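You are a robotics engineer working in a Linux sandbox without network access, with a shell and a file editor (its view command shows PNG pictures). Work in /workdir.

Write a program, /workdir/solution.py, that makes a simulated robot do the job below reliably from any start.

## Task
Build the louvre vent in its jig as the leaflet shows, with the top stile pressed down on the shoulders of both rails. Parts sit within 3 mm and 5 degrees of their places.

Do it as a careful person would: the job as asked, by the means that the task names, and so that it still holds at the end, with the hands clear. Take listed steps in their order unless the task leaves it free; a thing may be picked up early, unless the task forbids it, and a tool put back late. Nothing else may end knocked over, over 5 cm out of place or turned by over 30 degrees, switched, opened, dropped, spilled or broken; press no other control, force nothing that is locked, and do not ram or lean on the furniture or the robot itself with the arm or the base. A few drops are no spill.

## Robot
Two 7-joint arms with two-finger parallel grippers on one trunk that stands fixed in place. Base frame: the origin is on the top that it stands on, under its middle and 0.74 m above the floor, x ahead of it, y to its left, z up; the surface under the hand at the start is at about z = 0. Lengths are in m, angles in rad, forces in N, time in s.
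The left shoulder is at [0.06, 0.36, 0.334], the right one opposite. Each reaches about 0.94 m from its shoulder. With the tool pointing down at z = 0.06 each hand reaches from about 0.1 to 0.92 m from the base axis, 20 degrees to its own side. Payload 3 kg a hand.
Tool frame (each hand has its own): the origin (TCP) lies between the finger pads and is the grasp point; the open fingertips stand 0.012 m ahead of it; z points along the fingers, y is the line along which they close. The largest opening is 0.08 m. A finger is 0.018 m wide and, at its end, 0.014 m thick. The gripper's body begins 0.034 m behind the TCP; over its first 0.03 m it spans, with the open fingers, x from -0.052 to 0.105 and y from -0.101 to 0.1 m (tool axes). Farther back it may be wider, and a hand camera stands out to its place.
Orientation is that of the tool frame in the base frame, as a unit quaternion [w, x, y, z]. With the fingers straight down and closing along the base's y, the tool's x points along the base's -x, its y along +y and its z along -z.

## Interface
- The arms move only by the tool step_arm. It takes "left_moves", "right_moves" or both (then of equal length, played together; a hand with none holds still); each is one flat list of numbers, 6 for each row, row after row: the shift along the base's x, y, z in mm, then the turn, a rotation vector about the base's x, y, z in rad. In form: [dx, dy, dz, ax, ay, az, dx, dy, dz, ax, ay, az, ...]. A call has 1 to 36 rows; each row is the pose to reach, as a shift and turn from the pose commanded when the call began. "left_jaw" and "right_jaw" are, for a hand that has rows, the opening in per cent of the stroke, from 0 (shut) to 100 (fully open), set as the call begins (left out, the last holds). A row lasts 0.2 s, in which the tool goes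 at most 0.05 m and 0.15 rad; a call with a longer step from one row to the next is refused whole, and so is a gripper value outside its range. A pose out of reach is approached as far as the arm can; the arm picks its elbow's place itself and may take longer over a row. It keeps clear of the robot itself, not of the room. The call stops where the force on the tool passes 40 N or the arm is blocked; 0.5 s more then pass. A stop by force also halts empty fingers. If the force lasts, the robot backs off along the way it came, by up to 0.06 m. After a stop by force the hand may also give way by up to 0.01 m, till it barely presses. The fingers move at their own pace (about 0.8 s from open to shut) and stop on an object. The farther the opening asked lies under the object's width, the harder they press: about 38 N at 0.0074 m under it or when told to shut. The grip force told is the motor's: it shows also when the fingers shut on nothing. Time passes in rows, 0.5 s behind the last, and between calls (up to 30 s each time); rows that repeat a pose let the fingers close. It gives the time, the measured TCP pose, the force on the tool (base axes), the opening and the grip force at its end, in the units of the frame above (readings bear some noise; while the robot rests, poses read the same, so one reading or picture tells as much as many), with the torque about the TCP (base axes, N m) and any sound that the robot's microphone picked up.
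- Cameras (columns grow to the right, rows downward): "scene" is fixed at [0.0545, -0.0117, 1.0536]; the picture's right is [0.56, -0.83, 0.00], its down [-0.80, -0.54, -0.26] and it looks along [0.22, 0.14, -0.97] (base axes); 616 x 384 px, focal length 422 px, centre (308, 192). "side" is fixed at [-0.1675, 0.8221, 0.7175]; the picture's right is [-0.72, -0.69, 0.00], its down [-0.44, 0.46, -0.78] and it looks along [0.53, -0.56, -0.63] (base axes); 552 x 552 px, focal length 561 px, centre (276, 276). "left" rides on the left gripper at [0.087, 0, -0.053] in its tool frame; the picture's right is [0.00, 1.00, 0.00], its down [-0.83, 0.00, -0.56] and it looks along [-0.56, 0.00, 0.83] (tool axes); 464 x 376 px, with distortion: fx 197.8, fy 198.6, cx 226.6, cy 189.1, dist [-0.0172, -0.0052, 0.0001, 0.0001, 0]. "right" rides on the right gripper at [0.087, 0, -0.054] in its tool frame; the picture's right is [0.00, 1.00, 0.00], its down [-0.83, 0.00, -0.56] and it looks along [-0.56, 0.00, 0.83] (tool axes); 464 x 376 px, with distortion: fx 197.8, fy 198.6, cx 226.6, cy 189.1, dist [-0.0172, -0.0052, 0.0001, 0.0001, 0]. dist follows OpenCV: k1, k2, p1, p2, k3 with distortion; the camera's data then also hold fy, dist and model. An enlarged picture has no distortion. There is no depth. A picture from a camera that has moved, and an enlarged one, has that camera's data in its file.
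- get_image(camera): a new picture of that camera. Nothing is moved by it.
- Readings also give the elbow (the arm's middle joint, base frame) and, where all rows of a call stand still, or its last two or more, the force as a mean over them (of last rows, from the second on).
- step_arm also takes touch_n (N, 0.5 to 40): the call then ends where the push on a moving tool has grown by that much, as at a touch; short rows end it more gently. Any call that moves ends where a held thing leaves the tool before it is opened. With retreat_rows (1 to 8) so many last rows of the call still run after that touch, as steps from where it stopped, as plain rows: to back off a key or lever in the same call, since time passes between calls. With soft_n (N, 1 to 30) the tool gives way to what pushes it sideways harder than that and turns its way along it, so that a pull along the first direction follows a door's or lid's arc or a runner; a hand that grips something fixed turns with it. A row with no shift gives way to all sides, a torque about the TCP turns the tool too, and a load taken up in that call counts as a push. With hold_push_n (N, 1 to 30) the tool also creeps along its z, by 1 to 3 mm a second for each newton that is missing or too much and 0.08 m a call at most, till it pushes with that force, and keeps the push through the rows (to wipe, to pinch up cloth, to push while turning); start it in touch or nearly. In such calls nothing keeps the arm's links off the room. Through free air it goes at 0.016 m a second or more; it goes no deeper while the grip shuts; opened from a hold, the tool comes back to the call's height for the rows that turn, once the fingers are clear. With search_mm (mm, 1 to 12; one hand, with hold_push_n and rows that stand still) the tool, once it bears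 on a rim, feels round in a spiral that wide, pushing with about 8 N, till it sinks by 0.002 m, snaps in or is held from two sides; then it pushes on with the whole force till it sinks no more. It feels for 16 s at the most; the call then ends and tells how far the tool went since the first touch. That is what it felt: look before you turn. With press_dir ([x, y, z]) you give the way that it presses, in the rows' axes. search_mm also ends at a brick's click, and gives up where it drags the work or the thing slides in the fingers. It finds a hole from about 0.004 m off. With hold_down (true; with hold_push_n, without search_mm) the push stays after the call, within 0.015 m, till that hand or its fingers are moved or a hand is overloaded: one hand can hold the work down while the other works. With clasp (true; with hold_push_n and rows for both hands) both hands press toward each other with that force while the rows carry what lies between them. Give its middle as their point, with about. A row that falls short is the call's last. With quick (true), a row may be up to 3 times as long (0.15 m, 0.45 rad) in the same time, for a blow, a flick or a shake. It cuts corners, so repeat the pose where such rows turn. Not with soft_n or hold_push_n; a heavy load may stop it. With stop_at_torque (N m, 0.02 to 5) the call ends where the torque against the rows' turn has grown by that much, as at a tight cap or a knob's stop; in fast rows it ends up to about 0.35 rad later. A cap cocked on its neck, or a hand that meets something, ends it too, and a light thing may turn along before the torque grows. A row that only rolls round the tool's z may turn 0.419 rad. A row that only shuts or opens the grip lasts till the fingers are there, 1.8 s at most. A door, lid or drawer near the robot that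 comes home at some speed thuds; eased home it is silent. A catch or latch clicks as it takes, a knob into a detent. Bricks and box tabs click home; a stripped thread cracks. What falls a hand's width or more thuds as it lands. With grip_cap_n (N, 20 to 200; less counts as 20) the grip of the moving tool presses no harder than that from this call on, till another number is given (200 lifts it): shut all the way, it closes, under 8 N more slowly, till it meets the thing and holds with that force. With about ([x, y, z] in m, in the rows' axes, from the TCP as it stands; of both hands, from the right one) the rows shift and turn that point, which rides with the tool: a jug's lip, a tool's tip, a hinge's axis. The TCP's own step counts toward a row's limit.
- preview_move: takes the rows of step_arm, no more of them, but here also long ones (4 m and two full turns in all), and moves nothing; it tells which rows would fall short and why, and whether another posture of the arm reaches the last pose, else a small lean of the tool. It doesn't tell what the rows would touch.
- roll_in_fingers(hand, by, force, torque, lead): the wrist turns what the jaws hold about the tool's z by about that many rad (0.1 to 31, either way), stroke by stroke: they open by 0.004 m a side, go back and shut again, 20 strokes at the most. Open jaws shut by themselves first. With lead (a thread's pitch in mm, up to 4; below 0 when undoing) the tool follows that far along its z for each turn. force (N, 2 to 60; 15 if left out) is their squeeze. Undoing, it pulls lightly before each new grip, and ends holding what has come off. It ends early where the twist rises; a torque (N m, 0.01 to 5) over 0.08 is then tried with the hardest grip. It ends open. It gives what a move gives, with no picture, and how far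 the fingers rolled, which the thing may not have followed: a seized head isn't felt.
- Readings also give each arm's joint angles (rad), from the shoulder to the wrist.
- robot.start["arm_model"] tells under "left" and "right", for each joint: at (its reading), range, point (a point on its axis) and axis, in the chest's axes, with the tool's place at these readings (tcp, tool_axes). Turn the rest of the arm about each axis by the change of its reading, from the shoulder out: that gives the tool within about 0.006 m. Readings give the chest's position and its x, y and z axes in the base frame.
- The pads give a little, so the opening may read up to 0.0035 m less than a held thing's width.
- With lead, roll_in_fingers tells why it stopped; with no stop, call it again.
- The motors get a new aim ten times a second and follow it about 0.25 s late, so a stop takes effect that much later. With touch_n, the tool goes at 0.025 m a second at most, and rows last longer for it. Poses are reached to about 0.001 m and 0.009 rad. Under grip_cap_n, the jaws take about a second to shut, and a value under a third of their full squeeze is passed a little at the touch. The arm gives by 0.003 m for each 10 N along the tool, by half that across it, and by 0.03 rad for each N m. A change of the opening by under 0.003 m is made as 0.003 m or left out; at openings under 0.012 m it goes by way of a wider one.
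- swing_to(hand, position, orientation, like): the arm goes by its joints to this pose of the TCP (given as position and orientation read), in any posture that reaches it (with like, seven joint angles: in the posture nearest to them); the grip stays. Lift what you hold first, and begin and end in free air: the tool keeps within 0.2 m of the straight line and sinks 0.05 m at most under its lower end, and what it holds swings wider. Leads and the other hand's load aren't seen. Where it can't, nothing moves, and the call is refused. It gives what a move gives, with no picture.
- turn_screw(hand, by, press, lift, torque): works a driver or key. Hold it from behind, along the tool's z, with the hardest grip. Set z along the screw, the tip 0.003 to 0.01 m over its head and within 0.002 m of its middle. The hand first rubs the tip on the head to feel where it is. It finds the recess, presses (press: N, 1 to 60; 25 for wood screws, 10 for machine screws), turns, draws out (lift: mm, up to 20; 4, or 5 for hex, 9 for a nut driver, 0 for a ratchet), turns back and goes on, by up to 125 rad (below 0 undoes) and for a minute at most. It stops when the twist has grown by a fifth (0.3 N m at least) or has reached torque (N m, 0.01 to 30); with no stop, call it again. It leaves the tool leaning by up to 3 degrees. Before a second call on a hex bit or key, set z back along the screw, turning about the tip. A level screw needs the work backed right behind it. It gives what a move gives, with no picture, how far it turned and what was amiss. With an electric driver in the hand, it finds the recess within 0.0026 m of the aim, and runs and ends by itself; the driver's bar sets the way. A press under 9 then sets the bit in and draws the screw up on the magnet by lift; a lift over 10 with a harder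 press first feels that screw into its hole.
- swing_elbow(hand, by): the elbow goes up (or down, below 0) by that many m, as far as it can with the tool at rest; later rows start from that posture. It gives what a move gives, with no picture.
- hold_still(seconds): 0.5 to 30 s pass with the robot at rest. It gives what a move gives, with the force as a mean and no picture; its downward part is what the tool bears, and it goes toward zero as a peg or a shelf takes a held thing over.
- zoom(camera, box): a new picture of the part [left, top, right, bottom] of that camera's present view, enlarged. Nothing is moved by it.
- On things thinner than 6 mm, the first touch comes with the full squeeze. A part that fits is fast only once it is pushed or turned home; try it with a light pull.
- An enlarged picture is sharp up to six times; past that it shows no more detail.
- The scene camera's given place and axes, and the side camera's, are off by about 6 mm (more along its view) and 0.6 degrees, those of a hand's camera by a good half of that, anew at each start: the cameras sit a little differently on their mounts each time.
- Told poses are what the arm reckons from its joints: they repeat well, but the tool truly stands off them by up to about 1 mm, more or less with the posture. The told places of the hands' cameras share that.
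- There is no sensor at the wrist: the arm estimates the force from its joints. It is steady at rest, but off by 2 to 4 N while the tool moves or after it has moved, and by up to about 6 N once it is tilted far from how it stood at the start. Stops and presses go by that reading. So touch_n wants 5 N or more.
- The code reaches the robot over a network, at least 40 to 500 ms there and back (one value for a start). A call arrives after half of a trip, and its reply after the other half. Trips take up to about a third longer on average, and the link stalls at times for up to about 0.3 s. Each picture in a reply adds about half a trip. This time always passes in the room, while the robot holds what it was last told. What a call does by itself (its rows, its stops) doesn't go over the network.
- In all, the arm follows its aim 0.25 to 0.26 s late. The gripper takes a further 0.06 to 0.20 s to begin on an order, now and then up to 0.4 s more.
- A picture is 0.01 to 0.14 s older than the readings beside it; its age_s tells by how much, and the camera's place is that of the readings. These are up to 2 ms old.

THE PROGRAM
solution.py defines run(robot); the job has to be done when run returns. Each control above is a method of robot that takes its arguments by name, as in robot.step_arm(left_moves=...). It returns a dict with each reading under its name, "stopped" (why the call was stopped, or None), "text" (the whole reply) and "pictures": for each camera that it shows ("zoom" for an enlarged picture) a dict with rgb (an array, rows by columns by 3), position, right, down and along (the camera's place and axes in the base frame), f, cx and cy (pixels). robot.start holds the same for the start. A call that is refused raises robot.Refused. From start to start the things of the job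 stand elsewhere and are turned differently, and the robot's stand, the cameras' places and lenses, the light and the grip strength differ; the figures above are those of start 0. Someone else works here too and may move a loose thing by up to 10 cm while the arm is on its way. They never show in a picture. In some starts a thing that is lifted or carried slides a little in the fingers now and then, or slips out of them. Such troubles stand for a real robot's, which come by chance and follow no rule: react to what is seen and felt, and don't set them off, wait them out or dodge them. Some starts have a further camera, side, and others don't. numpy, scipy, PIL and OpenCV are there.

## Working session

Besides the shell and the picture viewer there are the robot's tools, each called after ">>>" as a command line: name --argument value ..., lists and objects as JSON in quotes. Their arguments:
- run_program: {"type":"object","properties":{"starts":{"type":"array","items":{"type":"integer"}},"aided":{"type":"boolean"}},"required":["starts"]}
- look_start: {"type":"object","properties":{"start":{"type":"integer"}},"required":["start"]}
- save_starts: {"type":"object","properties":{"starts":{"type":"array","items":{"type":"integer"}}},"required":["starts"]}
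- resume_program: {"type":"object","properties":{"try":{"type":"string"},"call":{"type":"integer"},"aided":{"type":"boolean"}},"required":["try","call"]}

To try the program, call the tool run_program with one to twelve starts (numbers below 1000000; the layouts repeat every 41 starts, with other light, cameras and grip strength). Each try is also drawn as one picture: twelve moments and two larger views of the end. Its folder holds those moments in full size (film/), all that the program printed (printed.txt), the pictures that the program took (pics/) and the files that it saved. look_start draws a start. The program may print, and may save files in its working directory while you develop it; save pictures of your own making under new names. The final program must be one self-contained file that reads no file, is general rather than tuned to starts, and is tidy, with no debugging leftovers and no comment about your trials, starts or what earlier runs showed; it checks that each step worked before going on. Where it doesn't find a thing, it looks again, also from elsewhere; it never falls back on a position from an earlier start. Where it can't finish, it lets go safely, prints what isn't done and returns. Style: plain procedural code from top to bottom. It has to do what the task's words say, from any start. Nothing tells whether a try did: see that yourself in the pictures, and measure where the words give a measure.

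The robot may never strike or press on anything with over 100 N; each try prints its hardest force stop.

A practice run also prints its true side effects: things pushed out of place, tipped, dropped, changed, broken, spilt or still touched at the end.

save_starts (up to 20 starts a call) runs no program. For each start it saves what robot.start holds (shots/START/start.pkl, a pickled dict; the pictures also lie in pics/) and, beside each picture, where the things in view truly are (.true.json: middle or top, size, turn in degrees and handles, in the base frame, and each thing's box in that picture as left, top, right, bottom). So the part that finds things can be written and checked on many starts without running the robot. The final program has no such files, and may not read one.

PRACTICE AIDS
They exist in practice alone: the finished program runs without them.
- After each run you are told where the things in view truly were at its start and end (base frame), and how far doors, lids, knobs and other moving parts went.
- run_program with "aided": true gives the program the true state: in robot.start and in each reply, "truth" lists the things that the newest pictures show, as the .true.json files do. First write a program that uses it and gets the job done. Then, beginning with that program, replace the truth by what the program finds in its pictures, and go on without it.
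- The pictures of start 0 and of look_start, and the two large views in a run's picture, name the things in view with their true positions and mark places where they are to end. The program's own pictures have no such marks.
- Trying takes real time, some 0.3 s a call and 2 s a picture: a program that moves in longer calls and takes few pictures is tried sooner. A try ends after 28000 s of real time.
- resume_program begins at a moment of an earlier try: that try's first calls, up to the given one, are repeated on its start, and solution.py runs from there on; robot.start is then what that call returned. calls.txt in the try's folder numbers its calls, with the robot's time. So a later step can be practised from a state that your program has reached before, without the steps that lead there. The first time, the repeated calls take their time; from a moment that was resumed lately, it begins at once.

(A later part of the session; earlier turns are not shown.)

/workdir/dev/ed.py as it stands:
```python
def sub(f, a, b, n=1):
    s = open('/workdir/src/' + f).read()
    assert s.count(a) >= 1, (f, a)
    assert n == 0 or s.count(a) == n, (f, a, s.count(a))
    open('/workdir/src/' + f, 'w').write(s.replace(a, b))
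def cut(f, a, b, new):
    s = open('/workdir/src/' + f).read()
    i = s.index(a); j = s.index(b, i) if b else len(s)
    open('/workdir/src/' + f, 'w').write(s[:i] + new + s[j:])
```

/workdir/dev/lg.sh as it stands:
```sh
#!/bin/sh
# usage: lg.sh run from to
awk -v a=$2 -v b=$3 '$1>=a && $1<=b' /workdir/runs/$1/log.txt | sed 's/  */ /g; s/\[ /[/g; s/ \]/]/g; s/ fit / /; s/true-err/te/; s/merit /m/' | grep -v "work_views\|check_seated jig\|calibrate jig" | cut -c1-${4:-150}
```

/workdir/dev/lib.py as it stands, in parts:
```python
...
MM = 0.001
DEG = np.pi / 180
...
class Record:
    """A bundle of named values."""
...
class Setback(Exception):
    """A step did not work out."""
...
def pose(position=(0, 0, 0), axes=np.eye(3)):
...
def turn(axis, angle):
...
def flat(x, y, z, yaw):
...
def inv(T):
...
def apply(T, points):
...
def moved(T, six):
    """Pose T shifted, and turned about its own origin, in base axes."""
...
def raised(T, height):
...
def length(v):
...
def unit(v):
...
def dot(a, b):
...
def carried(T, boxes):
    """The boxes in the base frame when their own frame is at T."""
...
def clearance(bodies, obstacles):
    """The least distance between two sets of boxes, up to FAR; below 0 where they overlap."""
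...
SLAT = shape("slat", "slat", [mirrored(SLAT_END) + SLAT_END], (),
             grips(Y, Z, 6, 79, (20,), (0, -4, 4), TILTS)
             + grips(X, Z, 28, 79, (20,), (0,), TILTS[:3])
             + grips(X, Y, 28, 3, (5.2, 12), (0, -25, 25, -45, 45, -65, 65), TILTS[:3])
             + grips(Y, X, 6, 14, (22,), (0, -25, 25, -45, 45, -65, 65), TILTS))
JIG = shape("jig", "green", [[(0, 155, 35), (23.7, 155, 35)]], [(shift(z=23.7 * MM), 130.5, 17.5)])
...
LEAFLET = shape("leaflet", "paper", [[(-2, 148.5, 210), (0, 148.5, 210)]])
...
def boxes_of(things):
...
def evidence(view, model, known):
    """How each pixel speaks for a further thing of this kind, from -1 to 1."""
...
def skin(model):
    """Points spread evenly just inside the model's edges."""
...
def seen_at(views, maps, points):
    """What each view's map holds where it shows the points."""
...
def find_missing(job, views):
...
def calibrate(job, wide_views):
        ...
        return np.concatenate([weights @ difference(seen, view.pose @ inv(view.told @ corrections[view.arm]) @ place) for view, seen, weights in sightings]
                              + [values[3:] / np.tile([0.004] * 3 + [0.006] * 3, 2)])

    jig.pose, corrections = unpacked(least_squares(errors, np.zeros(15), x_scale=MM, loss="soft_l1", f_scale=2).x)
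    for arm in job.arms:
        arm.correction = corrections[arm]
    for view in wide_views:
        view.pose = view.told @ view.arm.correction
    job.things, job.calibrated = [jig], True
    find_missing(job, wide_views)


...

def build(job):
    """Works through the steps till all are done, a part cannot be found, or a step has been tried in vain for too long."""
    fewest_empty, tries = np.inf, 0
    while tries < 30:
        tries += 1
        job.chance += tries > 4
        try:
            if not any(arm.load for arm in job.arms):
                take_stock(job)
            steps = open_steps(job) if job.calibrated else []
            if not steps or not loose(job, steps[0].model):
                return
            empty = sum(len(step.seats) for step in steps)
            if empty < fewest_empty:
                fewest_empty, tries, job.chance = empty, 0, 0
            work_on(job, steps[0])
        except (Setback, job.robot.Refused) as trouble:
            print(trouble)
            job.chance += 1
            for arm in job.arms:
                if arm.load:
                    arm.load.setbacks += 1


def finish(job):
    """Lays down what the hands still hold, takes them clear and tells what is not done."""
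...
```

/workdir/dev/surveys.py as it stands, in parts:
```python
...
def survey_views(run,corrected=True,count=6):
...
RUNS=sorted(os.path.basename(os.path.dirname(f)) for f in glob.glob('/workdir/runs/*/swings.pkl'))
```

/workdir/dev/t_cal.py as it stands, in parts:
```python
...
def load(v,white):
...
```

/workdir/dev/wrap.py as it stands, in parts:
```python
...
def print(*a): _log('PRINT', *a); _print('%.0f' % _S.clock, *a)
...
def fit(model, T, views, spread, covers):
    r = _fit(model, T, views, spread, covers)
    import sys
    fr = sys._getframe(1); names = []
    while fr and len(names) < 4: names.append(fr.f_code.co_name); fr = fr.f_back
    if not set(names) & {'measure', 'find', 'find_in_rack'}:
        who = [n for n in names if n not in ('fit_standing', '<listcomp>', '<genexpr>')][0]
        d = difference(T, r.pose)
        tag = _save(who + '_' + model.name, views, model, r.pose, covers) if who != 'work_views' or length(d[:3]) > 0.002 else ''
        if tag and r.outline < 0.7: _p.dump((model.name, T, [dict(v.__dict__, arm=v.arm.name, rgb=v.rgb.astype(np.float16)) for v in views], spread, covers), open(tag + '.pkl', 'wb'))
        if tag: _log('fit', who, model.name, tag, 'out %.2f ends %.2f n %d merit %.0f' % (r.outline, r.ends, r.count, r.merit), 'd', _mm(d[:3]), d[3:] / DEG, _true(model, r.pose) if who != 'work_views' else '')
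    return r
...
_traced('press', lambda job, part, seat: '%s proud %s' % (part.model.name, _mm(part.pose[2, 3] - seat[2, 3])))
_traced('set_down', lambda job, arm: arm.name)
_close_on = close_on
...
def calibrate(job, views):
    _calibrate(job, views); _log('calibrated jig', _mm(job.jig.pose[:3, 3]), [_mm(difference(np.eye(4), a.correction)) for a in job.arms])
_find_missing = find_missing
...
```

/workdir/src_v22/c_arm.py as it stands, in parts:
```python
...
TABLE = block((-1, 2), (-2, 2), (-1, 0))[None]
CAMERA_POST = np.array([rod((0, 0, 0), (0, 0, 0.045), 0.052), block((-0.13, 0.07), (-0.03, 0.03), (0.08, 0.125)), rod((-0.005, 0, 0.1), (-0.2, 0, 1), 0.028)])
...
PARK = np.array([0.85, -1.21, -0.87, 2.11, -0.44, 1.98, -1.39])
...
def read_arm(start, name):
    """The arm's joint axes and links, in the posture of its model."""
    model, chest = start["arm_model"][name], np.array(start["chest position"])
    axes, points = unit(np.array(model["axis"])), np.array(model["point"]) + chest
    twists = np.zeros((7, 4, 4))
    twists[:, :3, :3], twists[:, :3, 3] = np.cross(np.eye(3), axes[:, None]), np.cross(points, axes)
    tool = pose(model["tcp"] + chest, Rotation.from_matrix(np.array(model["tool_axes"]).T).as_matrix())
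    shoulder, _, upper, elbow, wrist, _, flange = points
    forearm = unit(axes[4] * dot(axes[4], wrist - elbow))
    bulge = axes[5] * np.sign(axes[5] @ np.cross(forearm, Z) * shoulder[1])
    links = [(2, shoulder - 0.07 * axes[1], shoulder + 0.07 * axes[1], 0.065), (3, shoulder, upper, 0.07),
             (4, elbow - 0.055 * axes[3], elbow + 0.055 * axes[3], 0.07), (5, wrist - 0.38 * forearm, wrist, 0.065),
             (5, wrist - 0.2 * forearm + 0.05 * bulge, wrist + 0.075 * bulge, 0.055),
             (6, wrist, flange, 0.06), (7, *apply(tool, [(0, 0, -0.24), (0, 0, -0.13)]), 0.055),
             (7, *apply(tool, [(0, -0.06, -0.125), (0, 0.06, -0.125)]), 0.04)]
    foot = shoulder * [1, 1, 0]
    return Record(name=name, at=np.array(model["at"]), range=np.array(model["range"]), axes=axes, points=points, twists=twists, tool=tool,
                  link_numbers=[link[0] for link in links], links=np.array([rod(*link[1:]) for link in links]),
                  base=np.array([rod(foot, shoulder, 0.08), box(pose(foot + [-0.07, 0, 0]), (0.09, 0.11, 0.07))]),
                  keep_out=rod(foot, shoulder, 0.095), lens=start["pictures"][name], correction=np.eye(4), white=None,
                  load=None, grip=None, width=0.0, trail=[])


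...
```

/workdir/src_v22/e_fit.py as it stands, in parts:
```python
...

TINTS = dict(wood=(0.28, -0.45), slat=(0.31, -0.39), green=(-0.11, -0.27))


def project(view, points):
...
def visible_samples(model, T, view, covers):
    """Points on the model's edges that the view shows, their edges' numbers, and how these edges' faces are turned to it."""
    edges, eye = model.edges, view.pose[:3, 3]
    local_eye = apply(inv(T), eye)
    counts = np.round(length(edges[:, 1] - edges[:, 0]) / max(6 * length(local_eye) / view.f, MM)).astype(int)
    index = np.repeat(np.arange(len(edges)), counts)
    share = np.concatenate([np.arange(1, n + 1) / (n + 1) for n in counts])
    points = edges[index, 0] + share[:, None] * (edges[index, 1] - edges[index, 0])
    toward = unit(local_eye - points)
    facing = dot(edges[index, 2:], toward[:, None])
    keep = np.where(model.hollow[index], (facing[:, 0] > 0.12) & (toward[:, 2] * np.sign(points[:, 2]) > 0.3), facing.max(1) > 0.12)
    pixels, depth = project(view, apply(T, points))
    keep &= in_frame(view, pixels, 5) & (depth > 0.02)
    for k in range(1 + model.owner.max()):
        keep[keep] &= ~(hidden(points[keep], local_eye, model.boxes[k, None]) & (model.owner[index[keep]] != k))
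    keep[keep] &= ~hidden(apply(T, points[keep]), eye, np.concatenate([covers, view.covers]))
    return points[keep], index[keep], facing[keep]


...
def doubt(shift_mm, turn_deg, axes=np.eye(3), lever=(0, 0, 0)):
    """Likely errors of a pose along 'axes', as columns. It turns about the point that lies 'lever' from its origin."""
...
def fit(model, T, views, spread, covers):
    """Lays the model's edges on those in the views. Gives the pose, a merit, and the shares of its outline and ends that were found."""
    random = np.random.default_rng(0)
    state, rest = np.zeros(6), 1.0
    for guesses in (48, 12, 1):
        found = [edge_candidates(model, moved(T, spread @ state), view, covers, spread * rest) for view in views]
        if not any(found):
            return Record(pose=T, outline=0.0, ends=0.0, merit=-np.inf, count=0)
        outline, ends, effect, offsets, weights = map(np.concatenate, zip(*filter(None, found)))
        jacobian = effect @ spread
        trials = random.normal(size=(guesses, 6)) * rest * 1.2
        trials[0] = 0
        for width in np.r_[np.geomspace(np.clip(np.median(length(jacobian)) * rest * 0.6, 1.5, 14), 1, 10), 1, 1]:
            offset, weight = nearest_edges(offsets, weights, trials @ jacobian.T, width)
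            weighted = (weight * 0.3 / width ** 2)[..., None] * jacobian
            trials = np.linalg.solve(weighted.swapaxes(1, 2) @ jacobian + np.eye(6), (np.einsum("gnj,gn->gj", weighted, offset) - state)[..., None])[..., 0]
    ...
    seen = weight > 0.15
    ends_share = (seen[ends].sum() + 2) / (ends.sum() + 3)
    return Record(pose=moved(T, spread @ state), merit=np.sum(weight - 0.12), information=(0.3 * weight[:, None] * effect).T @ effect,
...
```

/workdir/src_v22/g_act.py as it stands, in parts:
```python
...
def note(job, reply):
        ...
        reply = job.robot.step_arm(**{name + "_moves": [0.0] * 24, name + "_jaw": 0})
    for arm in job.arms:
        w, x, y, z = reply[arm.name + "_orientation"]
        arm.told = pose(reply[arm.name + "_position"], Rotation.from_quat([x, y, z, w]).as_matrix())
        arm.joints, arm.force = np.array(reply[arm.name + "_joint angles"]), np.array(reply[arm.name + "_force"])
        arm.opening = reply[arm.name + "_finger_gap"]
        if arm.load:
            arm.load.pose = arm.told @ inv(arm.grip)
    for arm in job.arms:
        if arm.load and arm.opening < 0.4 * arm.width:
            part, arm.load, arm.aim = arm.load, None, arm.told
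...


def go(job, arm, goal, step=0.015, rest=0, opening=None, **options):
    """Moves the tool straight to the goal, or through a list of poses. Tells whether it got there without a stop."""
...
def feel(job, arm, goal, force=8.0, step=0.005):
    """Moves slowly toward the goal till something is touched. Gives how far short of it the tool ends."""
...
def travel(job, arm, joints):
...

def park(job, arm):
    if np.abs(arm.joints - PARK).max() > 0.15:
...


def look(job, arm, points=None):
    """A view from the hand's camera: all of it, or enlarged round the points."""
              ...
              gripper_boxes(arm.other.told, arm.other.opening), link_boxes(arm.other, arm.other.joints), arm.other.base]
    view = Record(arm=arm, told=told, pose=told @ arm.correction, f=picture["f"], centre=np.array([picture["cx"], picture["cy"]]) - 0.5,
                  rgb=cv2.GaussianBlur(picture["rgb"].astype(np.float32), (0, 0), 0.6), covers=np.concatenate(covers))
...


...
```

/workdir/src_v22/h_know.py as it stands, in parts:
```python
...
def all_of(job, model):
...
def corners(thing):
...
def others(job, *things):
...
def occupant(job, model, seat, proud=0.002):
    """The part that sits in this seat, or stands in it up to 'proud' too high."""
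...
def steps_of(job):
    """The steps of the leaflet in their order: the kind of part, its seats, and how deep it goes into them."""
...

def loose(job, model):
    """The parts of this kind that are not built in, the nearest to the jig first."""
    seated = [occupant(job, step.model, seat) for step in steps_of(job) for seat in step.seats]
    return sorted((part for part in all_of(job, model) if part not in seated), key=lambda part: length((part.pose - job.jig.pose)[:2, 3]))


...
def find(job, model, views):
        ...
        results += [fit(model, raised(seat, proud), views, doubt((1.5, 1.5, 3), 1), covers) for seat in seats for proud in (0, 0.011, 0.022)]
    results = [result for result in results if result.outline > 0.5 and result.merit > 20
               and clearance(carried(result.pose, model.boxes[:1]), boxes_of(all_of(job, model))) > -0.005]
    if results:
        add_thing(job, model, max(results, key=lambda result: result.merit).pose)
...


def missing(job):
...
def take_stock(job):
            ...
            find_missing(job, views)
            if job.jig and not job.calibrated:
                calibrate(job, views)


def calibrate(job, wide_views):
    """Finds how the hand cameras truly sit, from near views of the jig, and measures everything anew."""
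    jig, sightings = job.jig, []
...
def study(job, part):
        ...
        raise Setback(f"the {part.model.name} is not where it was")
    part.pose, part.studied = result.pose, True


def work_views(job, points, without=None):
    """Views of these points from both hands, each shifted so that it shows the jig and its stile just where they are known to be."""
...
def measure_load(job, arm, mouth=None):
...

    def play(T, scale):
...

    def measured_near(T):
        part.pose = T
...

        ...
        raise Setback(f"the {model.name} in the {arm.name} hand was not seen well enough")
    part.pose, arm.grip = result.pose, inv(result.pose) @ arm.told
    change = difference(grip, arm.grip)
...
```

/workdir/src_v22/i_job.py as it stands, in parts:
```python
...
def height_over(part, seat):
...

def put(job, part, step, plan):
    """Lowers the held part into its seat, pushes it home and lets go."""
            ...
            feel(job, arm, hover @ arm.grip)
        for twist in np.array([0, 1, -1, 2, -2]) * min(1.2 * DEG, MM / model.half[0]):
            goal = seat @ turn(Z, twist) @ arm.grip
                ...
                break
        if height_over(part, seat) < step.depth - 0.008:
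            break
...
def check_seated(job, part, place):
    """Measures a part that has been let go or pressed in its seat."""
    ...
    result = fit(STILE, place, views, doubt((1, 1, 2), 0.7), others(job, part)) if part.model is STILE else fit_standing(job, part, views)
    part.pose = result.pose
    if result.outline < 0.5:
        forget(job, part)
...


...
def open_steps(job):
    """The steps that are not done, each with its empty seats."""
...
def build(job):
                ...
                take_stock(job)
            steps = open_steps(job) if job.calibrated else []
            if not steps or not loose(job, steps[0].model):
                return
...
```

>>> resume_program --try "022_start51" --call 68 --aided true

```text
start 51: the program ran to its end; ended at 176 s after 2 calls; force stops 0; side effects: vent stile0 is still touched; picture: runs/024_start51/film.png
truly, at the start (base frame, m): slotted stile middle [0.403, 0.026, 0.012], turned -88.0 degrees; slotted stile middle [0.491, 0.095, 0.012], turned -96.0 degrees; vent rail middle [0.356, 0.373, 0.021], turned -81.0 degrees; vent rail middle [0.276, 0.266, 0.017], turned 127.0 degrees; louvre slat middle [0.368, -0.246, 0.085], turned 0.0 degrees; louvre slat middle [0.368, -0.298, 0.085], turned 0.0 degrees; louvre slat middle [0.368, -0.354, 0.085], turned 0.0 degrees; louvre slat middle [0.452, -0.25, 0.085], turned 0.0 degrees; louvre slat middle [0.452, -0.298, 0.085], turned 0.0 degrees; louvre slat middle [0.452, -0.35, 0.085], turned 0.0 degrees; leaflet middle [0.643, 0.009, 0.133], turned -91.0 degrees
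truly, at the end (base frame, m): slotted stile middle [0.335, 0.0, 0.024], turned -90.0 degrees; slotted stile middle [0.491, 0.095, 0.012], turned -96.0 degrees; vent rail middle [0.356, 0.373, 0.021], turned -81.0 degrees; vent rail middle [0.276, 0.266, 0.017], turned 127.0 degrees; louvre slat middle [0.368, -0.246, 0.085], turned 0.0 degrees; louvre slat middle [0.368, -0.298, 0.085], turned 0.0 degrees; louvre slat middle [0.368, -0.354, 0.085], turned 0.0 degrees; louvre slat middle [0.452, -0.25, 0.085], turned 0.0 degrees; louvre slat middle [0.452, -0.298, 0.085], turned 0.0 degrees; louvre slat middle [0.452, -0.35, 0.085], turned 0.0 degrees; leaflet middle [0.643, 0.009, 0.133], turned -91.0 degrees
far along as the tool got
wiggle 175.0 [336.3 -70.3  38. ] [-4.9, 5.7, 15.6] [0.06, -0.33, 0.13] None
clock: 175.0
left_position: [0.3363, -0.0703, 0.038]
left_orientation: [0.0, 0.706, 0.708, 0.001]
left_force: [-4.9, 5.7, 15.6]
left_wrist_torque: [0.06, -0.33, 0.13]
left_finger_gap: 0.0336
left_grasp_force: 38.9
left_joint angles: [0.731, 0.485, 0.229, 2.32, -0.307, 0.365, -0.344]
left_elbow: [0.2098, 0.2001, 0.5759]
right_position: [0.3323, -0.5481, 0.4811]
right_orientation: [-0.093, 0.713, -0.673, -0.175]
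right_force: [0.9, 0.8, -1.2]
right_wrist_torque: [-0.18, 0.04, -0.1]
right_finger_gap: 0.08
right_grasp_force: 0.1
right_joint angles: [0.82, -1.176, -0.873, 2.112, -0.422, 1.963, -1.42
push 176.5 [336.3 -70.2  37.9] [-0.3, -0.1, 1.0] [-0.16, -0.14, -0.01] stopped in row 4 (left hand): the force on the tool changed by as much as was asked; the commanded pose now lies on the row's line, as far along as the tool got
[{'name': 'slotted stile', 'centre': [0.335, 0.0, 0.024], 'size': [0.26, 0.034, 0.024], 'yaw': -90.0, 'tilt': 0, 'foot_top_z': [0.012, 0.036]}, {'name': 'slotted stile', 'centre': [0.491, 0.095, 0.012], 'size': [0.26, 0.034, 0.024], 'yaw': -96.0, 'tilt': 0, 'foot_top_z': [0.0, 0.024]}, {'name': 'vent rail', 'centre': [0.356, 0.373, 0.021], 'size': [0.036, 0.034, 0.158], 'yaw': -81.0, 'tilt': 94, 'foot_top_z': [-0.002, 0.043]}, {'name': 'vent rail', 'centre': [0.276, 0.266, 0.017], 'size': [0.036, 0.034, 0.158], 'yaw': 127.0, 'tilt': 90, 'foot_top_z': [0.0, 0.034]}, {'name': 'louvre slat', 'centre': [0.368, -0.246, 0.085], 'size': [0.028, 0.006, 0.158], 'yaw': 0.0, 'tilt': 1, 'foot_top_z': [0.006, 0.164]}, {'name': 'louvre slat', 'centre': [0.368, -0.298, 0.085], 'size': [0.028, 0.006, 0.158], 'yaw': 0.0, 'tilt': 1, 'foot_top_z': [0.006, 0.164]}, {'name': 'louvre slat', 'centre': [0.368, -0.354, 0.085], 'size': [0.028, 0.006, 0.158], 'yaw': 0.0, 'tilt': 1, 'foot_top_z': [0.006, 0.164]}, {'name': 'louvre slat', 'centre': [0.452, -0.25, 0.085], 'size': [0.028, 0.006, 0.158], 'yaw': 0.0, 'tilt': 1, 'foot_top_z': [0.006, 0.164]}, {'name': 'louvre slat', 'centre': [0.452, -0.298, 0.085], 'size': [0.028, 0.006, 0.158], 'yaw': 0.0, 'tilt': 1, 'foot_top_z': [0.006, 0.164]}, {'name': 'louvre slat', 'centre': [0.452, -0.35, 0.085], 'size': [0.028, 0.006, 0.158], 'yaw': 0.0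, 'tilt': 1, 'foot_top_z': [0.006, 0.164]}, {'name': 'leaflet', 'centre': [0.643, 0.009, 0.133], 'size': [0.42, 0.193, 0.265], 'yaw': -91.0, 'tilt': 0, 'foot_top_z': [0.0, 0.265]}]
```

```bash
cd /workdir; dev/lg.sh 022_start68 150 225 200 | grep -v "measure_load stile"; dev/lg.sh 022_start68 640 2000 200 | tail -50
```

```text
 150.4 measure stile f009 out 0.99 ends 0.97 m385 [255. 55.5 12.6] up [0. 0. 1.] te [-1. -1.5 0.6]
 150.4 pick right stile at [255. 55.5 12.6] grip [0. 0. 14.] z[0. 0. -1.] y[0. 1. 0.] cost 3.8
 159.4 look_again stile f010 out 0.97 ends 0.90 n 103 m147 d [0.3 -0.5 -0.3] [-0.1 0. -0.] te [-0.7 -2. 0.3]
 165.3 feel right F 8.0 short 9.6 at [255.2 55.2 35.9] force [0.2 0.2 0.4] load 
 169.1 PRINT the right hand did not get hold of the stile
 178.0 SWING right off [-0.05, 0.01, 0.05, -0.0, -0.02, 0.01, 0.02]
 185.7 found (4 s) stile [254. 56. 11.] missing []
 185.7 study stile
 197.0 measure stile f011 out 0.99 ends 0.98 m409 [255. 56.8 11.3] up [-0. 0. 1.] te [-1. -0.2 -0.7]
 197.0 pick right stile at [255. 56.8 11.3] grip [0. 0. 14.] z[0. 0. -1.] y[0. 1. 0.] cost 4.7
 204.2 look_again stile f012 out 0.97 ends 0.90 n 103 m149 d [0.6 -1.6 0.5] [-0.1 0. -0.] te [-0.3 -1.9 -0.1]
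 210.0 feel right F 8.0 short 9.8 at [255.6 55.6 35.7] force [-0.5 -0.7 -1.2] load 
 213.6 PRINT the right hand did not get hold of the stile
1226.9 SWING right off [-0.04, -0.0, 0.06, 0.0, -0.03, -0.0, 0.02]
1232.0 found (2 s) stile [319. 93. 11.] missing []
1232.0 study stile
1241.6 measure stile f116 out 0.99 ends 0.98 m490 [319.7 93.2 12.2] up [0. -0. 1.] te [-0.3 -1.8 0.2]
1241.6 drag right stile [0. 75. 0.] cost 7.7
1267.8 look_again stile f117 out 0.98 ends 0.96 n 132 m222 d [-0.1 -0.4 -0.4] [-0.1 -0.1 0.] te [-0.5 -2.2 -0.2]
1275.1 feel right F 6 short 6.3 at [319.3 93.6 36.] force [0.1 -0.7 1.1] load 
1282.6 feel right F 20 short 3.9 at [320.7 167.3 101.9] force [0.2 0.5 -2.] load 
1299.0 found (3 s) stile [321. 168. 11.] missing []
1299.0 study stile
1309.8 measure stile f118 out 0.99 ends 0.97 m383 [321.7 168.2 10.6] up [0. 0. 1.] te [0.7 -0.8 -1.4]
1309.8 drag right stile [-14.1 14.1 0.] cost 6.3
1329.5 SWING right off [-0.07, -0.01, 0.07, 0.0, -0.04, -0.01, 0.02]
1335.1 look_again stile f119 out 0.97 ends 0.96 n 116 m186 d [-0.5 0.2 1.1] [0.1 -0. -0.] te [0.2 -0.6 -0.3]
1342.2 feel right F 6 short 6.4 at [320.7 168.8 36.] force [-0.4 -2. 2.9] load 
1348.1 feel right F 20 short 4.7 at [307.1 182.2 101.8] force [-0.6 1. -2.7] load 
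1356.2 SWING right off [-0.07, 0.01, 0.07, -0.0, 0.0, 0.01, -0.0]
1363.7 found (2 s) stile [309. 182. 9.] missing []
1363.7 study stile
1373.9 measure stile f120 out 0.98 ends 0.97 m394 [308.7 181.7 11.3] up [-0. -0. 1.] te [-0.3 -0.3 -0.7]
1373.9 pick right stile at [308.7 181.7 11.3] grip [0. 0. 14.] z[0. 0. -1.] y[0. 1. 0.] cost 1.7
1384.5 look_again stile f121 out 0.95 ends 0.70 n 103 m153 d [0.3 0.5 0.7] [0. -0. 0.1] te [0. 0.2 -0.]
1393.0 closed right gap 33.7 of 34.0
1396.5 measured_near stile f122 out 0.42 ends 0.12 n 111 m145 d [0.2 0.3 -0.3] [-0.2 0. 0.1] te [0.1 0.4 -0.3]
1396.5 measure_load stile f123 out 0.96 ends 0.83 n 92 m147 d [0.2 0.3 -0.3] [-0.2 0. 0.2] te [0.1 0.4 -0.3]
1396.5 measure_load stile f124 out 0.94 ends 0.83 n 76 m99 d [0.2 -5.5 11.1] [-7.3 0.1 0.2] te [-0.4 -29.8 -0.3]
1396.5 measure_load stile f125 out 0.95 ends 0.83 n 76 m100 d [0.2 -3.5 19.3] [-2.3 0. 0.2] te [-0.4 -29.8 -0.4]
1396.5 measure_load stile f126 out 0.95 ends 0.83 n 74 m98 d [0.2 -4. 12.8] [-3.9 0.1 0.2] te [-0.4 -29.8 -0.3]
1396.5 measure_load stile f127 out 0.95 ends 0.83 n 74 m99 d [0.2 -3.8 19.2] [-4.1 0.1 0.2] te [-0.4 -29.8 -0.3]
1396.5 measure_load stile f128 out 0.96 ends 0.83 n 93 m148 d [0.1 -2.8 5.9] [-5.5 0.1 0.2] te [0.1 0.4 -0.3]
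1396.5 measure_load stile f129 out 0.94 ends 0.83 n 76 m100 d [0.1 -8.3 9.5] [-6.2 0.1 0.2] te [-0.4 -29.8 -0.3]
1396.5 measured_near stile f130 out 0.49 ends 0.19 n 110 m144 d [0. -0. 0.] [0. 0. -0.] te [0.1 0.4 -0.3]
1396.5 put right the top stile cost 0.9
1414.2 measured_near stile f132 out 0.97 ends 0.92 n 155 m207 d [0.3 -0.2 0.1] [-0.2 0. 0.2] te [0.2 -1.6 -0.3]
1419.0 measured_near stile f134 out 0.96 ends 0.93 n 158 m228 d [-0.3 0.4 -0.3] [0.1 -0. 0.2] te [-0.3 -1.2 -0.6]
1424.7 feel right F 18 short 30.6 at [185.7 -0.4 193.8] force [0.1 -1. -1.4] load [185.4 -0.5 179.6]
1428.5 feel right F 18 short 30.8 at [185.8 -0.3 194.] force [0.1 -0.9 -1.2] load [185.5 -0.4 179.8]
1432.2 feel right F 18 short 29.1 at [186.2 0.4 192.3] force [-0.1 0.1 -0.7] load [186. 0.4 178.1]
1435.7 feel right F 18 short 29.1 at [186.3 0. 192.3] force [1.1 -2. -1.9] load [186.1 -0. 178.1]
1439.4 feel right F 18 short 28.9 at [186.4 -0.2 192.1] force [0.8 -0.4 -0.8] load [186.1 -0.2 177.9]
1441.3 measured_near stile f136 out 0.98 ends 0.93 n 158 m230 d [-0.2 -0.2 0.2] [2.7 -0. 0.1] te [0.5 -1.8 0.4]
1444.5 measured_near stile f138 out 0.97 ends 0.93 n 146 m226 d [0.1 0.7 0.3] [0.1 -0. -0.] te [-0.1 -1.3 -0.]
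1452.3 feel right F 18 short 9.2 at [185.5 -0.4 171.9] force [0.5 -1.5 -0.7] load [185.5 -0.8 158.2]
1457.3 check_seated stile f140 out 0.95 ends 0.88 n 215 m278 d [-0.2 -0.6 -0.6] [-0.1 -0.1 0.] te [-0. -1.3 -0.4]
1457.3 press stile proud -0.3
1477.2 feel left F 32 short 14.5 at [185.6 -114.9 181.6] force [0. -0.8 1.5] load 
1496.4 feel right F 32 short 15.2 at [185.2 113.3 181.9] force [0.4 1.5 -1.2] load 
1499.0 check_seated stile f142 out 0.92 ends 0.84 n 109 m186 d [0.3 -0.4 0.2] [-0.1 0.2 0.] te [0.3 -1.6 0.]
1505.2 PRINT The vent is built.
1505.2 PRINT cpu 360 s real 2434 s calls 576
```

```bash
cd /workdir; grep -h -m1 "found" runs/02[0-2]_*/log.txt | cut -c1-80 | sort | awk '{$1="";print}' | sed 's/([0-9]* s)//' | sort | uniq -c; PYTHONPATH=dev python3 - <<'E'
from ed import *
# sampling
cut('e_fit.py','    counts = np.round(length(edges[:, 1]','    toward = unit(','''    ways = unit(edges[:, 1] - edges[:, 0])
    runs = dot(edges[:, :2] - local_eye, ways[:, None])
    distances = np.maximum(length(np.cross(edges[:, 0] - local_eye, ways)), MM * view.f / SAMPLE_STEP)
    first, last = np.arcsinh(runs.T / distances)
    counts = np.round((last - first) * view.f / SAMPLE_STEP).astype(int)
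    index = np.repeat(np.arange(len(edges)), counts)
    share = np.concatenate([np.arange(1, n + 1) / (n + 1) for n in counts])
    run = distances[index] * np.sinh(first[index] + share * (last - first)[index]) - runs[index, 0]
    points = edges[index, 0] + run[:, None] * ways[index]
''')
sub('e_fit.py','''    """Points on the model's edges that the view shows, their edges' numbers, and how these edges' faces are turned to it."""''',
 '''    """Points on the model's edges that the view shows, their edges' numbers, and how these edges' faces are turned to it.

    The points lie closer together where an edge is nearer to the camera.
    """''')
sub('e_fit.py','green=(-0.11, -0.27))\n','green=(-0.11, -0.27))\nSAMPLE_STEP = 6\n')
sub('e_fit.py','Record(pose=T, outline=0.0, ends=0.0, merit=-np.inf, count=0)','Record(pose=T, sides=0.0, outline=0.0, merit=-np.inf, count=0)')
sub('e_fit.py',"Gives the pose, a merit, and the shares of its outline and ends that were found.",'''Gives the pose, a merit, and the share of the outline that was found.

    As 'sides' that share is plain; as 'outline' it is lowered where the thing's ends were not found.
    ''')
cut('e_fit.py','    ends_share = ',None,'''    sides, ends_share = seen[outline].sum() / (outline.sum() + 3), (seen[ends].sum() + 2) / (ends.sum() + 3)
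    return Record(pose=moved(T, spread @ state), merit=np.sum(weight - 0.12), information=(0.3 * weight[:, None] * effect).T @ effect,
                  sides=sides, outline=min(sides, ends_share + 0.3), count=outline.sum())
''')
# parked correction
sub('c_arm.py','correction=np.eye(4), white=None,\n                  load=None','white=None,\n                  correction=np.eye(4), parked_correction=np.eye(4), load=None')
cut('g_act.py','def park(job, arm):','def look(','''def parked(arm):
    return np.abs(arm.joints - PARK).max() < 0.15


def park(job, arm):
    if not parked(arm):
        travel(job, arm, PARK)


''')
sub('g_act.py','''    view = Record(arm=arm, told=told, pose=told @ arm.correction, f=picture["f"],''','''    correction = arm.parked_correction if parked(arm) else arm.correction
    view = Record(arm=arm, told=told, pose=told @ correction, f=picture["f"],''')
sub('h_know.py','''    for arm in job.arms:
        arm.correction = corrections[arm]
''','''    for arm in job.arms:
        arm.correction = arm.parked_correction = corrections[arm]
        park(job, arm)
    for arm in job.arms:
        view = look(job, arm, corners(jig))
        seen = fit(JIG, jig.pose, [view], doubt(0.7, 0.3, lever=(view.pose - jig.pose)[:3, 3]), others(job, jig))
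        if seen.outline > 0.5:
            arm.parked_correction = inv(view.told) @ jig.pose @ inv(seen.pose) @ view.pose
''')
sub('h_know.py','''    """Finds how the hand cameras truly sit, from near views of the jig, and measures everything anew."""''',
 '''    """Finds from views of the jig how the hand cameras truly sit, at work and when parked, and measures everything anew."""''')
sub('h_know.py','''            if job.jig and not job.calibrated:
''','''            tall_things_known = not {LEAFLET, SLAT} & set(missing(job))
            if job.jig and not job.calibrated and (tall_things_known or job.searches > 2):
''')
# ghosts
sub('h_know.py','''    results = [result for result in results if result.outline > 0.5 and result.merit > 20
               and clearance(carried(result.pose, model.boxes[:1]), boxes_of(all_of(job, model))) > -0.005]
''','''    solid, supports = boxes_of(all_of(job, model) + all_of(job, LEAFLET)), np.r_[TABLE, CAMERA_POST, covers]
    results = [result for result in results if result.outline > 0.5 and result.merit > 20
               and clearance(carried(result.pose, model.boxes[:1]), solid) > -0.005
               and clearance(carried(result.pose, model.boxes), supports) < 0.006]
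''')
sub('h_know.py','''def loose(job, model):
    """The parts of this kind that are not built in, the nearest to the jig first."""
    seated = [occupant(job, step.model, seat) for step in steps_of(job) for seat in step.seats]
''','''def built_in(job):
    return list(filter(None, (occupant(job, step.model, seat) for step in steps_of(job) for seat in step.seats)))


def loose(job, model):
    """The parts of this kind that are not built in, the nearest to the jig first."""
    seated = built_in(job)
''')
sub('i_job.py','''    part.pose = result.pose
    if result.outline < 0.5:''','''    part.pose, part.studied = result.pose, True
    if result.outline < 0.5:''')
sub('i_job.py','''            steps = open_steps(job) if job.calibrated else []
            if not steps or''','''            if not job.calibrated:
                return
            for part in built_in(job):
                if not part.studied:
                    check_seated(job, part, part.pose)
            steps = open_steps(job)
            if not steps or''')
# measure_load
cut('h_know.py','    def measured_near(T):','    part.pose, arm.grip = result.pose','''    def near_views(T):
        part.pose = T
        return [look(job, each, corners(part)) for each in job.arms] if mouth is None else work_views(job, np.r_[corners(part), mouth])

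    views, covers = near_views(squared), others(job, part)
    result = fit(model, squared, views, play(squared, 1), covers)
    if result.outline < 0.75:
        wide = [look(job, each) for each in job.arms]
        maps = [evidence(view, model, [thing for thing in job.things if thing is not part]) for view in wide]
        along_pads, across_pads, angles = job.random.normal(size=(3, 6000)) * job.random.uniform(0.2, 1, 6000) * [[0.05], [0.01], [0.5]]
        slid = arm.told @ turn(Y, angles) @ inv(arm.told) @ squared @ pose(np.c_[along_pads, across_pads] @ pad_axes[:, ::2].T)
        likely = slid[np.argsort(-seen_at(wide, maps, apply(slid, skin(model))).mean((0, 2)))[[0, 1, 2, 4, 8, 16]]]
        results = [fit(model, T, views + wide, play(T, 2.5), covers) for T in [squared, *likely]]
        results[0].merit *= 1.05
        best = max(results, key=lambda result: result.merit).pose
        result = fit(model, best, near_views(best), play(best, 1), covers)
    if result.sides < 0.55:
        raise Setback(f"the {model.name} in the {arm.name} hand was not seen well enough")
''')
# wiggle
sub('i_job.py','''def put(job, part, step, plan):''','''def wiggle(job, arm):
    """Presses the held part down lightly and works it to and fro, so that it slides off the chamfer that it has caught on."""
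    twist = min(2.5 * DEG, 1.5 * MM / arm.load.model.half[0])
    strokes = np.diag([2 * MM, 1.5 * MM, twist])[:, None] * np.array([0, 1, 1, 0, -1, -1])[:, None]
    x, y, yaw = strokes.reshape(-1, 3).T
    go(job, arm, np.r_[arm.aim @ inv(arm.grip) @ flat(x, y, 0, yaw) @ arm.grip, [arm.aim]], rest=1, hold_push_n=12, press_dir=[0, 0, -1])


def put(job, part, step, plan):''')
cut('i_job.py','        for twist in np.array([0, 1, -1, 2, -2])','        if height_over(part, seat) < step.depth - 0.008:','''        goal = seat @ arm.grip
        feel(job, arm, raised(goal, step.depth + 0.003), 15)
        feel(job, arm, raised(goal, -0.009), 18, 0.002)
        for _ in range(2):
            if 0.002 < height_over(part, seat) < step.depth + 0.002:
                wiggle(job, arm)
                feel(job, arm, raised(goal, -0.009), 18, 0.002)
''')
E
sed -i 's/r\.ends/r.sides/g; s/ends %.2f/sides %.2f/g' dev/wrap.py; sed -i "s/^_traced('set_down'/_traced('wiggle', lambda job, arm: arm.name)\n_traced('set_down'/; s/\[_mm(difference(np.eye(4), a.correction)) for a in job.arms\])/[_mm(difference(np.eye(4), a.correction)) for a in job.arms], 'parked', [_mm(difference(a.correction, a.parked_correction)) for a in job.arms])/" dev/wrap.py
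./build.sh; cat dev/t_plan.py; cat dev/lg.sh; cat dev/leaf_out.txt | wc -l; python3 - <<'E'
import re
for l in open('/workdir/dev/leaf_out.txt'):
    c=re.findall(r'>\[([^]]*)\] ([\d.]+)/(-?\d+)',l)
    if c:
        b=max(c,key=lambda x:int(x[2])); e=max(abs(float(v)) for v in b[0].split())
        if e>6: print(l)
E
```

```text
      3  found  missing ['leaflet']
      1  found  missing ['slat rack', 'slat']
     16  found  missing []
import sys,time
from world import *
np.seterr(all='ignore'); np.set_printoptions(precision=0,suppress=True,linewidth=200)
def displace(job,part,rng):
    ob=np.concatenate([others(job,part),job.arms[0].base,job.arms[1].base,CAMERA_POST])
    for _ in range(100):
        a,d=rng.uniform(0,2*np.pi),rng.uniform(0.05,0.1)
        T=shift(d*np.cos(a),d*np.sin(a))@part.pose
        if clearance(carried(T,part.model.boxes),ob)>0.005: part.pose=T; return
def routes(job,plan):
    try:
        plan_route(job,plan.arm,plan.joints if hasattr(plan,'slide') else plan.picks.joints[plan.given]); return True
    except Setback: return False
def simulate(s,seed):
    job=world(s); rng=np.random.default_rng(seed*100+s); out=[]
    while open_steps(job):
        step=open_steps(job)[0]
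        seated=[occupant(job,o.model,seat) for o in steps_of(job) for seat in o.seats]
        parts=sorted((p for p in all_of(job,step.model) if p not in seated),key=lambda p:length((p.pose-job.jig.pose)[:2,3]))
        if step.model is SLAT: parts[0].pose=step.seats[0]; continue
        if seed: displace(job,parts[0],rng)
        job.tries=job.chance=0; note_=''
        while job.tries<10:
            job.tries+=1; job.chance+=job.tries>4
            plan=None
            for p in parts:
                plan=plan_transfer(job,p,step)
                if plan: break
            if plan:
                if not routes(job,plan): note_+='R'; continue
                note_+='%s%s%.0f'%(plan.arm.name[0],'h' if plan.meeting else '',plan.cost); p.pose=step.seats[0]; break
            for p in parts:
                plan=plan_drag(job,p,step)
                if plan: break
            if not plan: note_+='X'; continue
            if not routes(job,plan): note_+='r'; continue
            note_+='(D%s %s>%s)'%(plan.arm.name[0],p.pose[:2,3]*1000,plan.slide[:2,3]*1000); p.pose=plan.slide@p.pose
        else:
            note_+=' FAIL %s yaw %.0f'%(parts[0].pose[:3,3]*1000,np.arctan2(*(parts[0].pose@inv(step.model.rest))[1::-1,0])/DEG); parts[0].pose=step.seats[0]
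        out.append(step.model.name+':'+note_)
    return out
if __name__=='__main__':
    for seed in map(int,sys.argv[1].split(',')):
        for s in (map(int,sys.argv[2:]) if sys.argv[2:] else range(40)):
            t=time.time(); print(s,seed,'  '.join(simulate(s,seed)),'t%.0f'%(time.time()-t),flush=True)
#!/bin/sh
# usage: lg.sh run from to
awk -v a=$2 -v b=$3 '$1>=a && $1<=b' /workdir/runs/$1/log.txt | sed 's/  */ /g; s/\[ /[/g; s/ \]/]/g; s/ fit / /; s/true-err/te/; s/merit /m/' | grep -v "work_views\|check_seated jig\|calibrate jig" | cut -c1-${4:-150}
40
021_start27 6 true: 0.87/122 [-1. -6.  4.] | [ 4. -6.]>[ 0. -8.] 0.83/117; [75. 23.]>[107. -36.] 0.31/9; [112.  -8.]>[111.  -8.] 0.31/8; [126.  23.]>[127.  24.] 0.31/7;
```

```bash
cd /workdir/dev; export OMP_NUM_THREADS=1; (python3 t_plan.py 0 > plan_d.txt 2>&1 &); cat > t_find.py <<'E'
import sys,time
from surveys import *
np.seterr(all='ignore'); np.set_printoptions(precision=0,suppress=True,linewidth=200)
for run in sys.argv[1:] or RUNS:
  for corrected in (False,True):
    job,views=survey_views(run,corrected); true=job.things; t=time.time()
    job.things,job.jig=([true[0]],true[0]) if corrected else ([],None)
    find_missing(job,views)
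    err=[(x.model.name,min(length((x.pose-y.pose)[:3,3]) for y in true if y.model is x.model)*1000) for x in job.things]
    print(run,corrected,'missing',[m.name for m in missing(job)],'max err %.1f'%max(e for n,e in err),[(n,round(e)) for n,e in err if e>7],'%.0f s'%(time.time()-t),flush=True)
E
timeout 570 python3 t_find.py > find_out.txt 2>&1; cat find_out.txt; cat plan_d.txt
```

```text
020_start0 False missing [] max err 12.7 [('rail', 13)] 22 s
020_start0 True missing [] max err 3.0 [] 19 s
020_start16 False missing [] max err 4.7 [] 21 s
020_start16 True missing [] max err 3.3 [] 20 s
020_start22 False missing [] max err 9.3 [('jig', 8), ('slat rack', 9), ('slat', 8), ('slat', 9), ('slat', 8), ('slat', 9), ('slat', 9), ('slat', 9)] 28 s
020_start22 True missing [] max err 4.9 [] 23 s
020_start8 False missing [] max err 4.4 [] 23 s
020_start8 True missing [] max err 2.6 [] 23 s
021_start16 False missing [] max err 4.7 [] 23 s
021_start16 True missing [] max err 3.1 [] 23 s
021_start22 False missing [] max err 8.9 [('jig', 7), ('slat rack', 8), ('slat', 9), ('slat', 8), ('slat', 8), ('slat', 8), ('slat', 9), ('slat', 8)] 29 s
021_start22 True missing [] max err 4.7 [] 27 s
021_start27 False missing ['slat rack', 'slat'] max err 456.5 [('rail stand', 10), ('leaflet', 8), ('stile', 11), ('stile', 10), ('rail', 11), ('rail', 457)] 42 s
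021_start27 True missing [] max err 2.9 [] 27 s
021_start8 False missing [] max err 5.0 [] 29 s
021_start8 True missing [] max err 2.8 [] 28 s
022_start42 False missing [] max err 7.0 [('rail', 7)] 28 s
022_start42 True missing [] max err 1.8 [] 26 s
022_start43 False missing [] max err 5.3 [] 27 s
022_start43 True missing [] max err 2.4 [] 25 s
022_start44 False missing [] max err 4.4 [] 25 s
022_start44 True missing [] max err 2.1 [] 21 s
0 0 stile:r1  rail:rh7  rail:lh7  stile:(Dl [510. 138.]>[-38.  92.])r2 t29
1 0 stile:r2  rail:lh6  rail:rh7  stile:(Dr [527.  34.]>[-51.  21.])r1 t29
2 0 stile:r1  rail:rh7  rail:lh8  stile:rh10 t11
3 0 stile:l1  rail:rh6  rail:lh6  stile:(Dr [501. -54.]>[-29.  69.])l2 t33
4 0 stile:r2  rail:lh6  rail:lh6  stile:lh12 t14
5 0 stile:l2  rail:lh8  rail:lh10  stile:(Dr [511. -84.]>[-38.  92.])l3 t28
6 0 stile:r2  rail:rh6  rail:lh6  stile:(Dl [502. 122.]>[-28.  28.])r2 t34
7 0 stile:lh11  rail:lh6  rail:lh6  stile:r2 t11
8 0 stile:r2  rail:(Dr [209. 169.]>[-55.   0.])rh7  rail:(Dr [208. 363.]>[ 0. 20.])(Dr [208. 383.]>[69. 29.])lh8  stile:(Dr [452. 167.]>[-29. -69.])r2 t105
9 0 stile:l2  rail:rh6  rail:lh6  stile:rh13 t16
10 0 stile:r6  rail:rh6  rail:rh7  stile:(Dl [491.  95.]>[-29.  69.])l2 t37
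11 0 stile:r2  rail:rh6  rail:lh7  stile:(Dl [405.  -5.]>[-40.   0.])l2 t38
12 0 stile:r2  rail:lh7  rail:lh7  stile:(Dr [368.  50.]>[-51.  21.])r2 t40
13 0 stile:r2  rail:lh7  rail:rh7  stile:(Dl [544.  92.]>[-55.   0.])r1 t38
14 0 stile:r3  rail:lh7  rail:lh7  stile:r3 t13
15 0 stile:r2  rail:rh8  rail:lh7  stile:(Dr [364.  64.]>[-39.  39.])r3 t35
16 0 stile:r3  rail:rh7  rail:lh9  stile:r3 t12
17 0 stile:r3  rail:rh6  rail:lh7  stile:l4 t13
```

```bash
cd /workdir/dev; export OMP_NUM_THREADS=1; timeout 570 python3 t_find.py 022_start45 022_start47 022_start48 022_start51 022_start52 022_start55 022_start56 022_start58 022_start68; tail -n +19 plan_d.txt
```

```text
022_start45 False missing [] max err 7.0 [('stile', 7)] 29 s
022_start45 True missing [] max err 5.0 [] 27 s
022_start47 False missing [] max err 4.5 [] 25 s
022_start47 True missing [] max err 2.4 [] 22 s
022_start48 False missing [] max err 7.5 [('jig', 7), ('slat', 7), ('slat', 7), ('stile', 8)] 27 s
022_start48 True missing [] max err 2.0 [] 26 s
022_start51 False missing [] max err 5.9 [] 27 s
022_start51 True missing [] max err 2.3 [] 24 s
022_start52 False missing [] max err 4.6 [] 27 s
022_start52 True missing [] max err 4.7 [] 24 s
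022_start55 False missing [] max err 5.3 [] 30 s
022_start55 True missing [] max err 2.6 [] 26 s
022_start56 False missing [] max err 5.2 [] 26 s
022_start56 True missing [] max err 3.0 [] 27 s
022_start58 False missing [] max err 6.0 [] 27 s
022_start58 True missing [] max err 3.2 [] 22 s
022_start68 False missing ['rail'] max err 5.7 [] 26 s
022_start68 True missing [] max err 4.5 [] 24 s
18 0 stile:l1  rail:rh6  rail:lh6  stile:(Dr [495. -15.]>[-55.   0.])l1 t36
19 0 stile:r2  rail:rh8  rail:lh7  stile:(Dl [444.  47.]>[-28.  11.])r2 t42
20 0 stile:r2  rail:lh6  rail:rh7  stile:lh10 t14
21 0 stile:r1  rail:lh6  rail:(Dr [202. 377.]>[ 92. -38.])lh9  stile:(Dr [477. -60.]>[-38.  92.])r1 t58
22 0 stile:r1  rail:rh8  rail:lh9  stile:(Dr [314.  99.]>[-37. -15.])r1 t39
23 0 stile:r2  rail:rh7  rail:lh6  stile:(Dl [531.  22.]>[-51.  21.])r1 t36
24 0 stile:r1  rail:lh8  rail:lh7  stile:lh11 t15
25 0 stile:r2  rail:lh6  rail:lh6  stile:(Dr [463. -11.]>[-39.  39.])r2 t35
26 0 stile:l2  rail:rh7  rail:lh8  stile:r1 t15
27 0 stile:r4  rail:rh7  rail:(Dr [29. 90.]>[20.  0.])(Dr [49. 90.]>[ 0. 20.])(Dr [ 49. 110.]>[14. 14.])(Dr [ 63. 124.]>[-8. 18.])rh11  stile:(Dl [340.  47.]>[-21. -21.])r2 t167
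28 0 stile:r1  rail:rh7  rail:lh8  stile:r2 t16
29 0 stile:r1  rail:rh8  rail:lh7  stile:lh13 t17
```

```bash
cd /workdir; PYTHONPATH=dev python3 - <<'E'
from ed import *
sub('h_know.py','    job.things, job.calibrated = [jig], True\n','    job.things, job.calibrated, job.searches = [jig], True, 1\n')
sub('i_job.py','''    build(job)
    finish(job)''','''    try:
        build(job)
    finally:
        finish(job)''')
E
./build.sh; python3 -c "
import sys; sys.path.insert(0,'dev')
from lib import *
twist=0.01
s=np.diag([2 * MM, 1.5 * MM, twist])[:, None] * np.array([0, 1, 1, 0, -1, -1])[:, None]
print(s.reshape(-1,3))"; sleep 200; tail -n +31 dev/plan_d.txt
```

```text
[[ 0.      0.      0.    ]
 [ 0.002   0.      0.    ]
 [ 0.002   0.      0.    ]
 [ 0.      0.      0.    ]
 [-0.002  -0.     -0.    ]
 [-0.002  -0.     -0.    ]
 [ 0.      0.      0.    ]
 [ 0.      0.0015  0.    ]
 [ 0.      0.0015  0.    ]
 [ 0.      0.      0.    ]
 [-0.     -0.0015 -0.    ]
 [-0.     -0.0015 -0.    ]
 [ 0.      0.      0.    ]
 [ 0.      0.      0.01  ]
 [ 0.      0.      0.01  ]
 [ 0.      0.      0.    ]
 [-0.     -0.     -0.01  ]
 [-0.     -0.     -0.01  ]]
30 0 stile:r2  rail:lh7  rail:lh8  stile:(Dr [471.  67.]>[-40.   0.])r1 t40
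31 0 stile:l2  rail:rh6  rail:lh9  stile:(Dl [356. -40.]>[-37.  15.])r1 t40
32 0 stile:r1  rail:lh8  rail:lh8  stile:(Dr [510. 127.]>[-37. -15.])r2 t34
33 0 stile:r2  rail:rh8  rail:lh6  stile:rh11 t15
34 0 stile:l2  rail:rh6  rail:lh6  stile:(Dl [490.   9.]>[-20.   0.])l2 t39
35 0 stile:r2  rail:lh7  rail:lh8  stile:rh10 t13
36 0 stile:l1  rail:lh6  rail:lh7  stile:(Dr [514. -33.]>[-37.  15.])l2 t36
```

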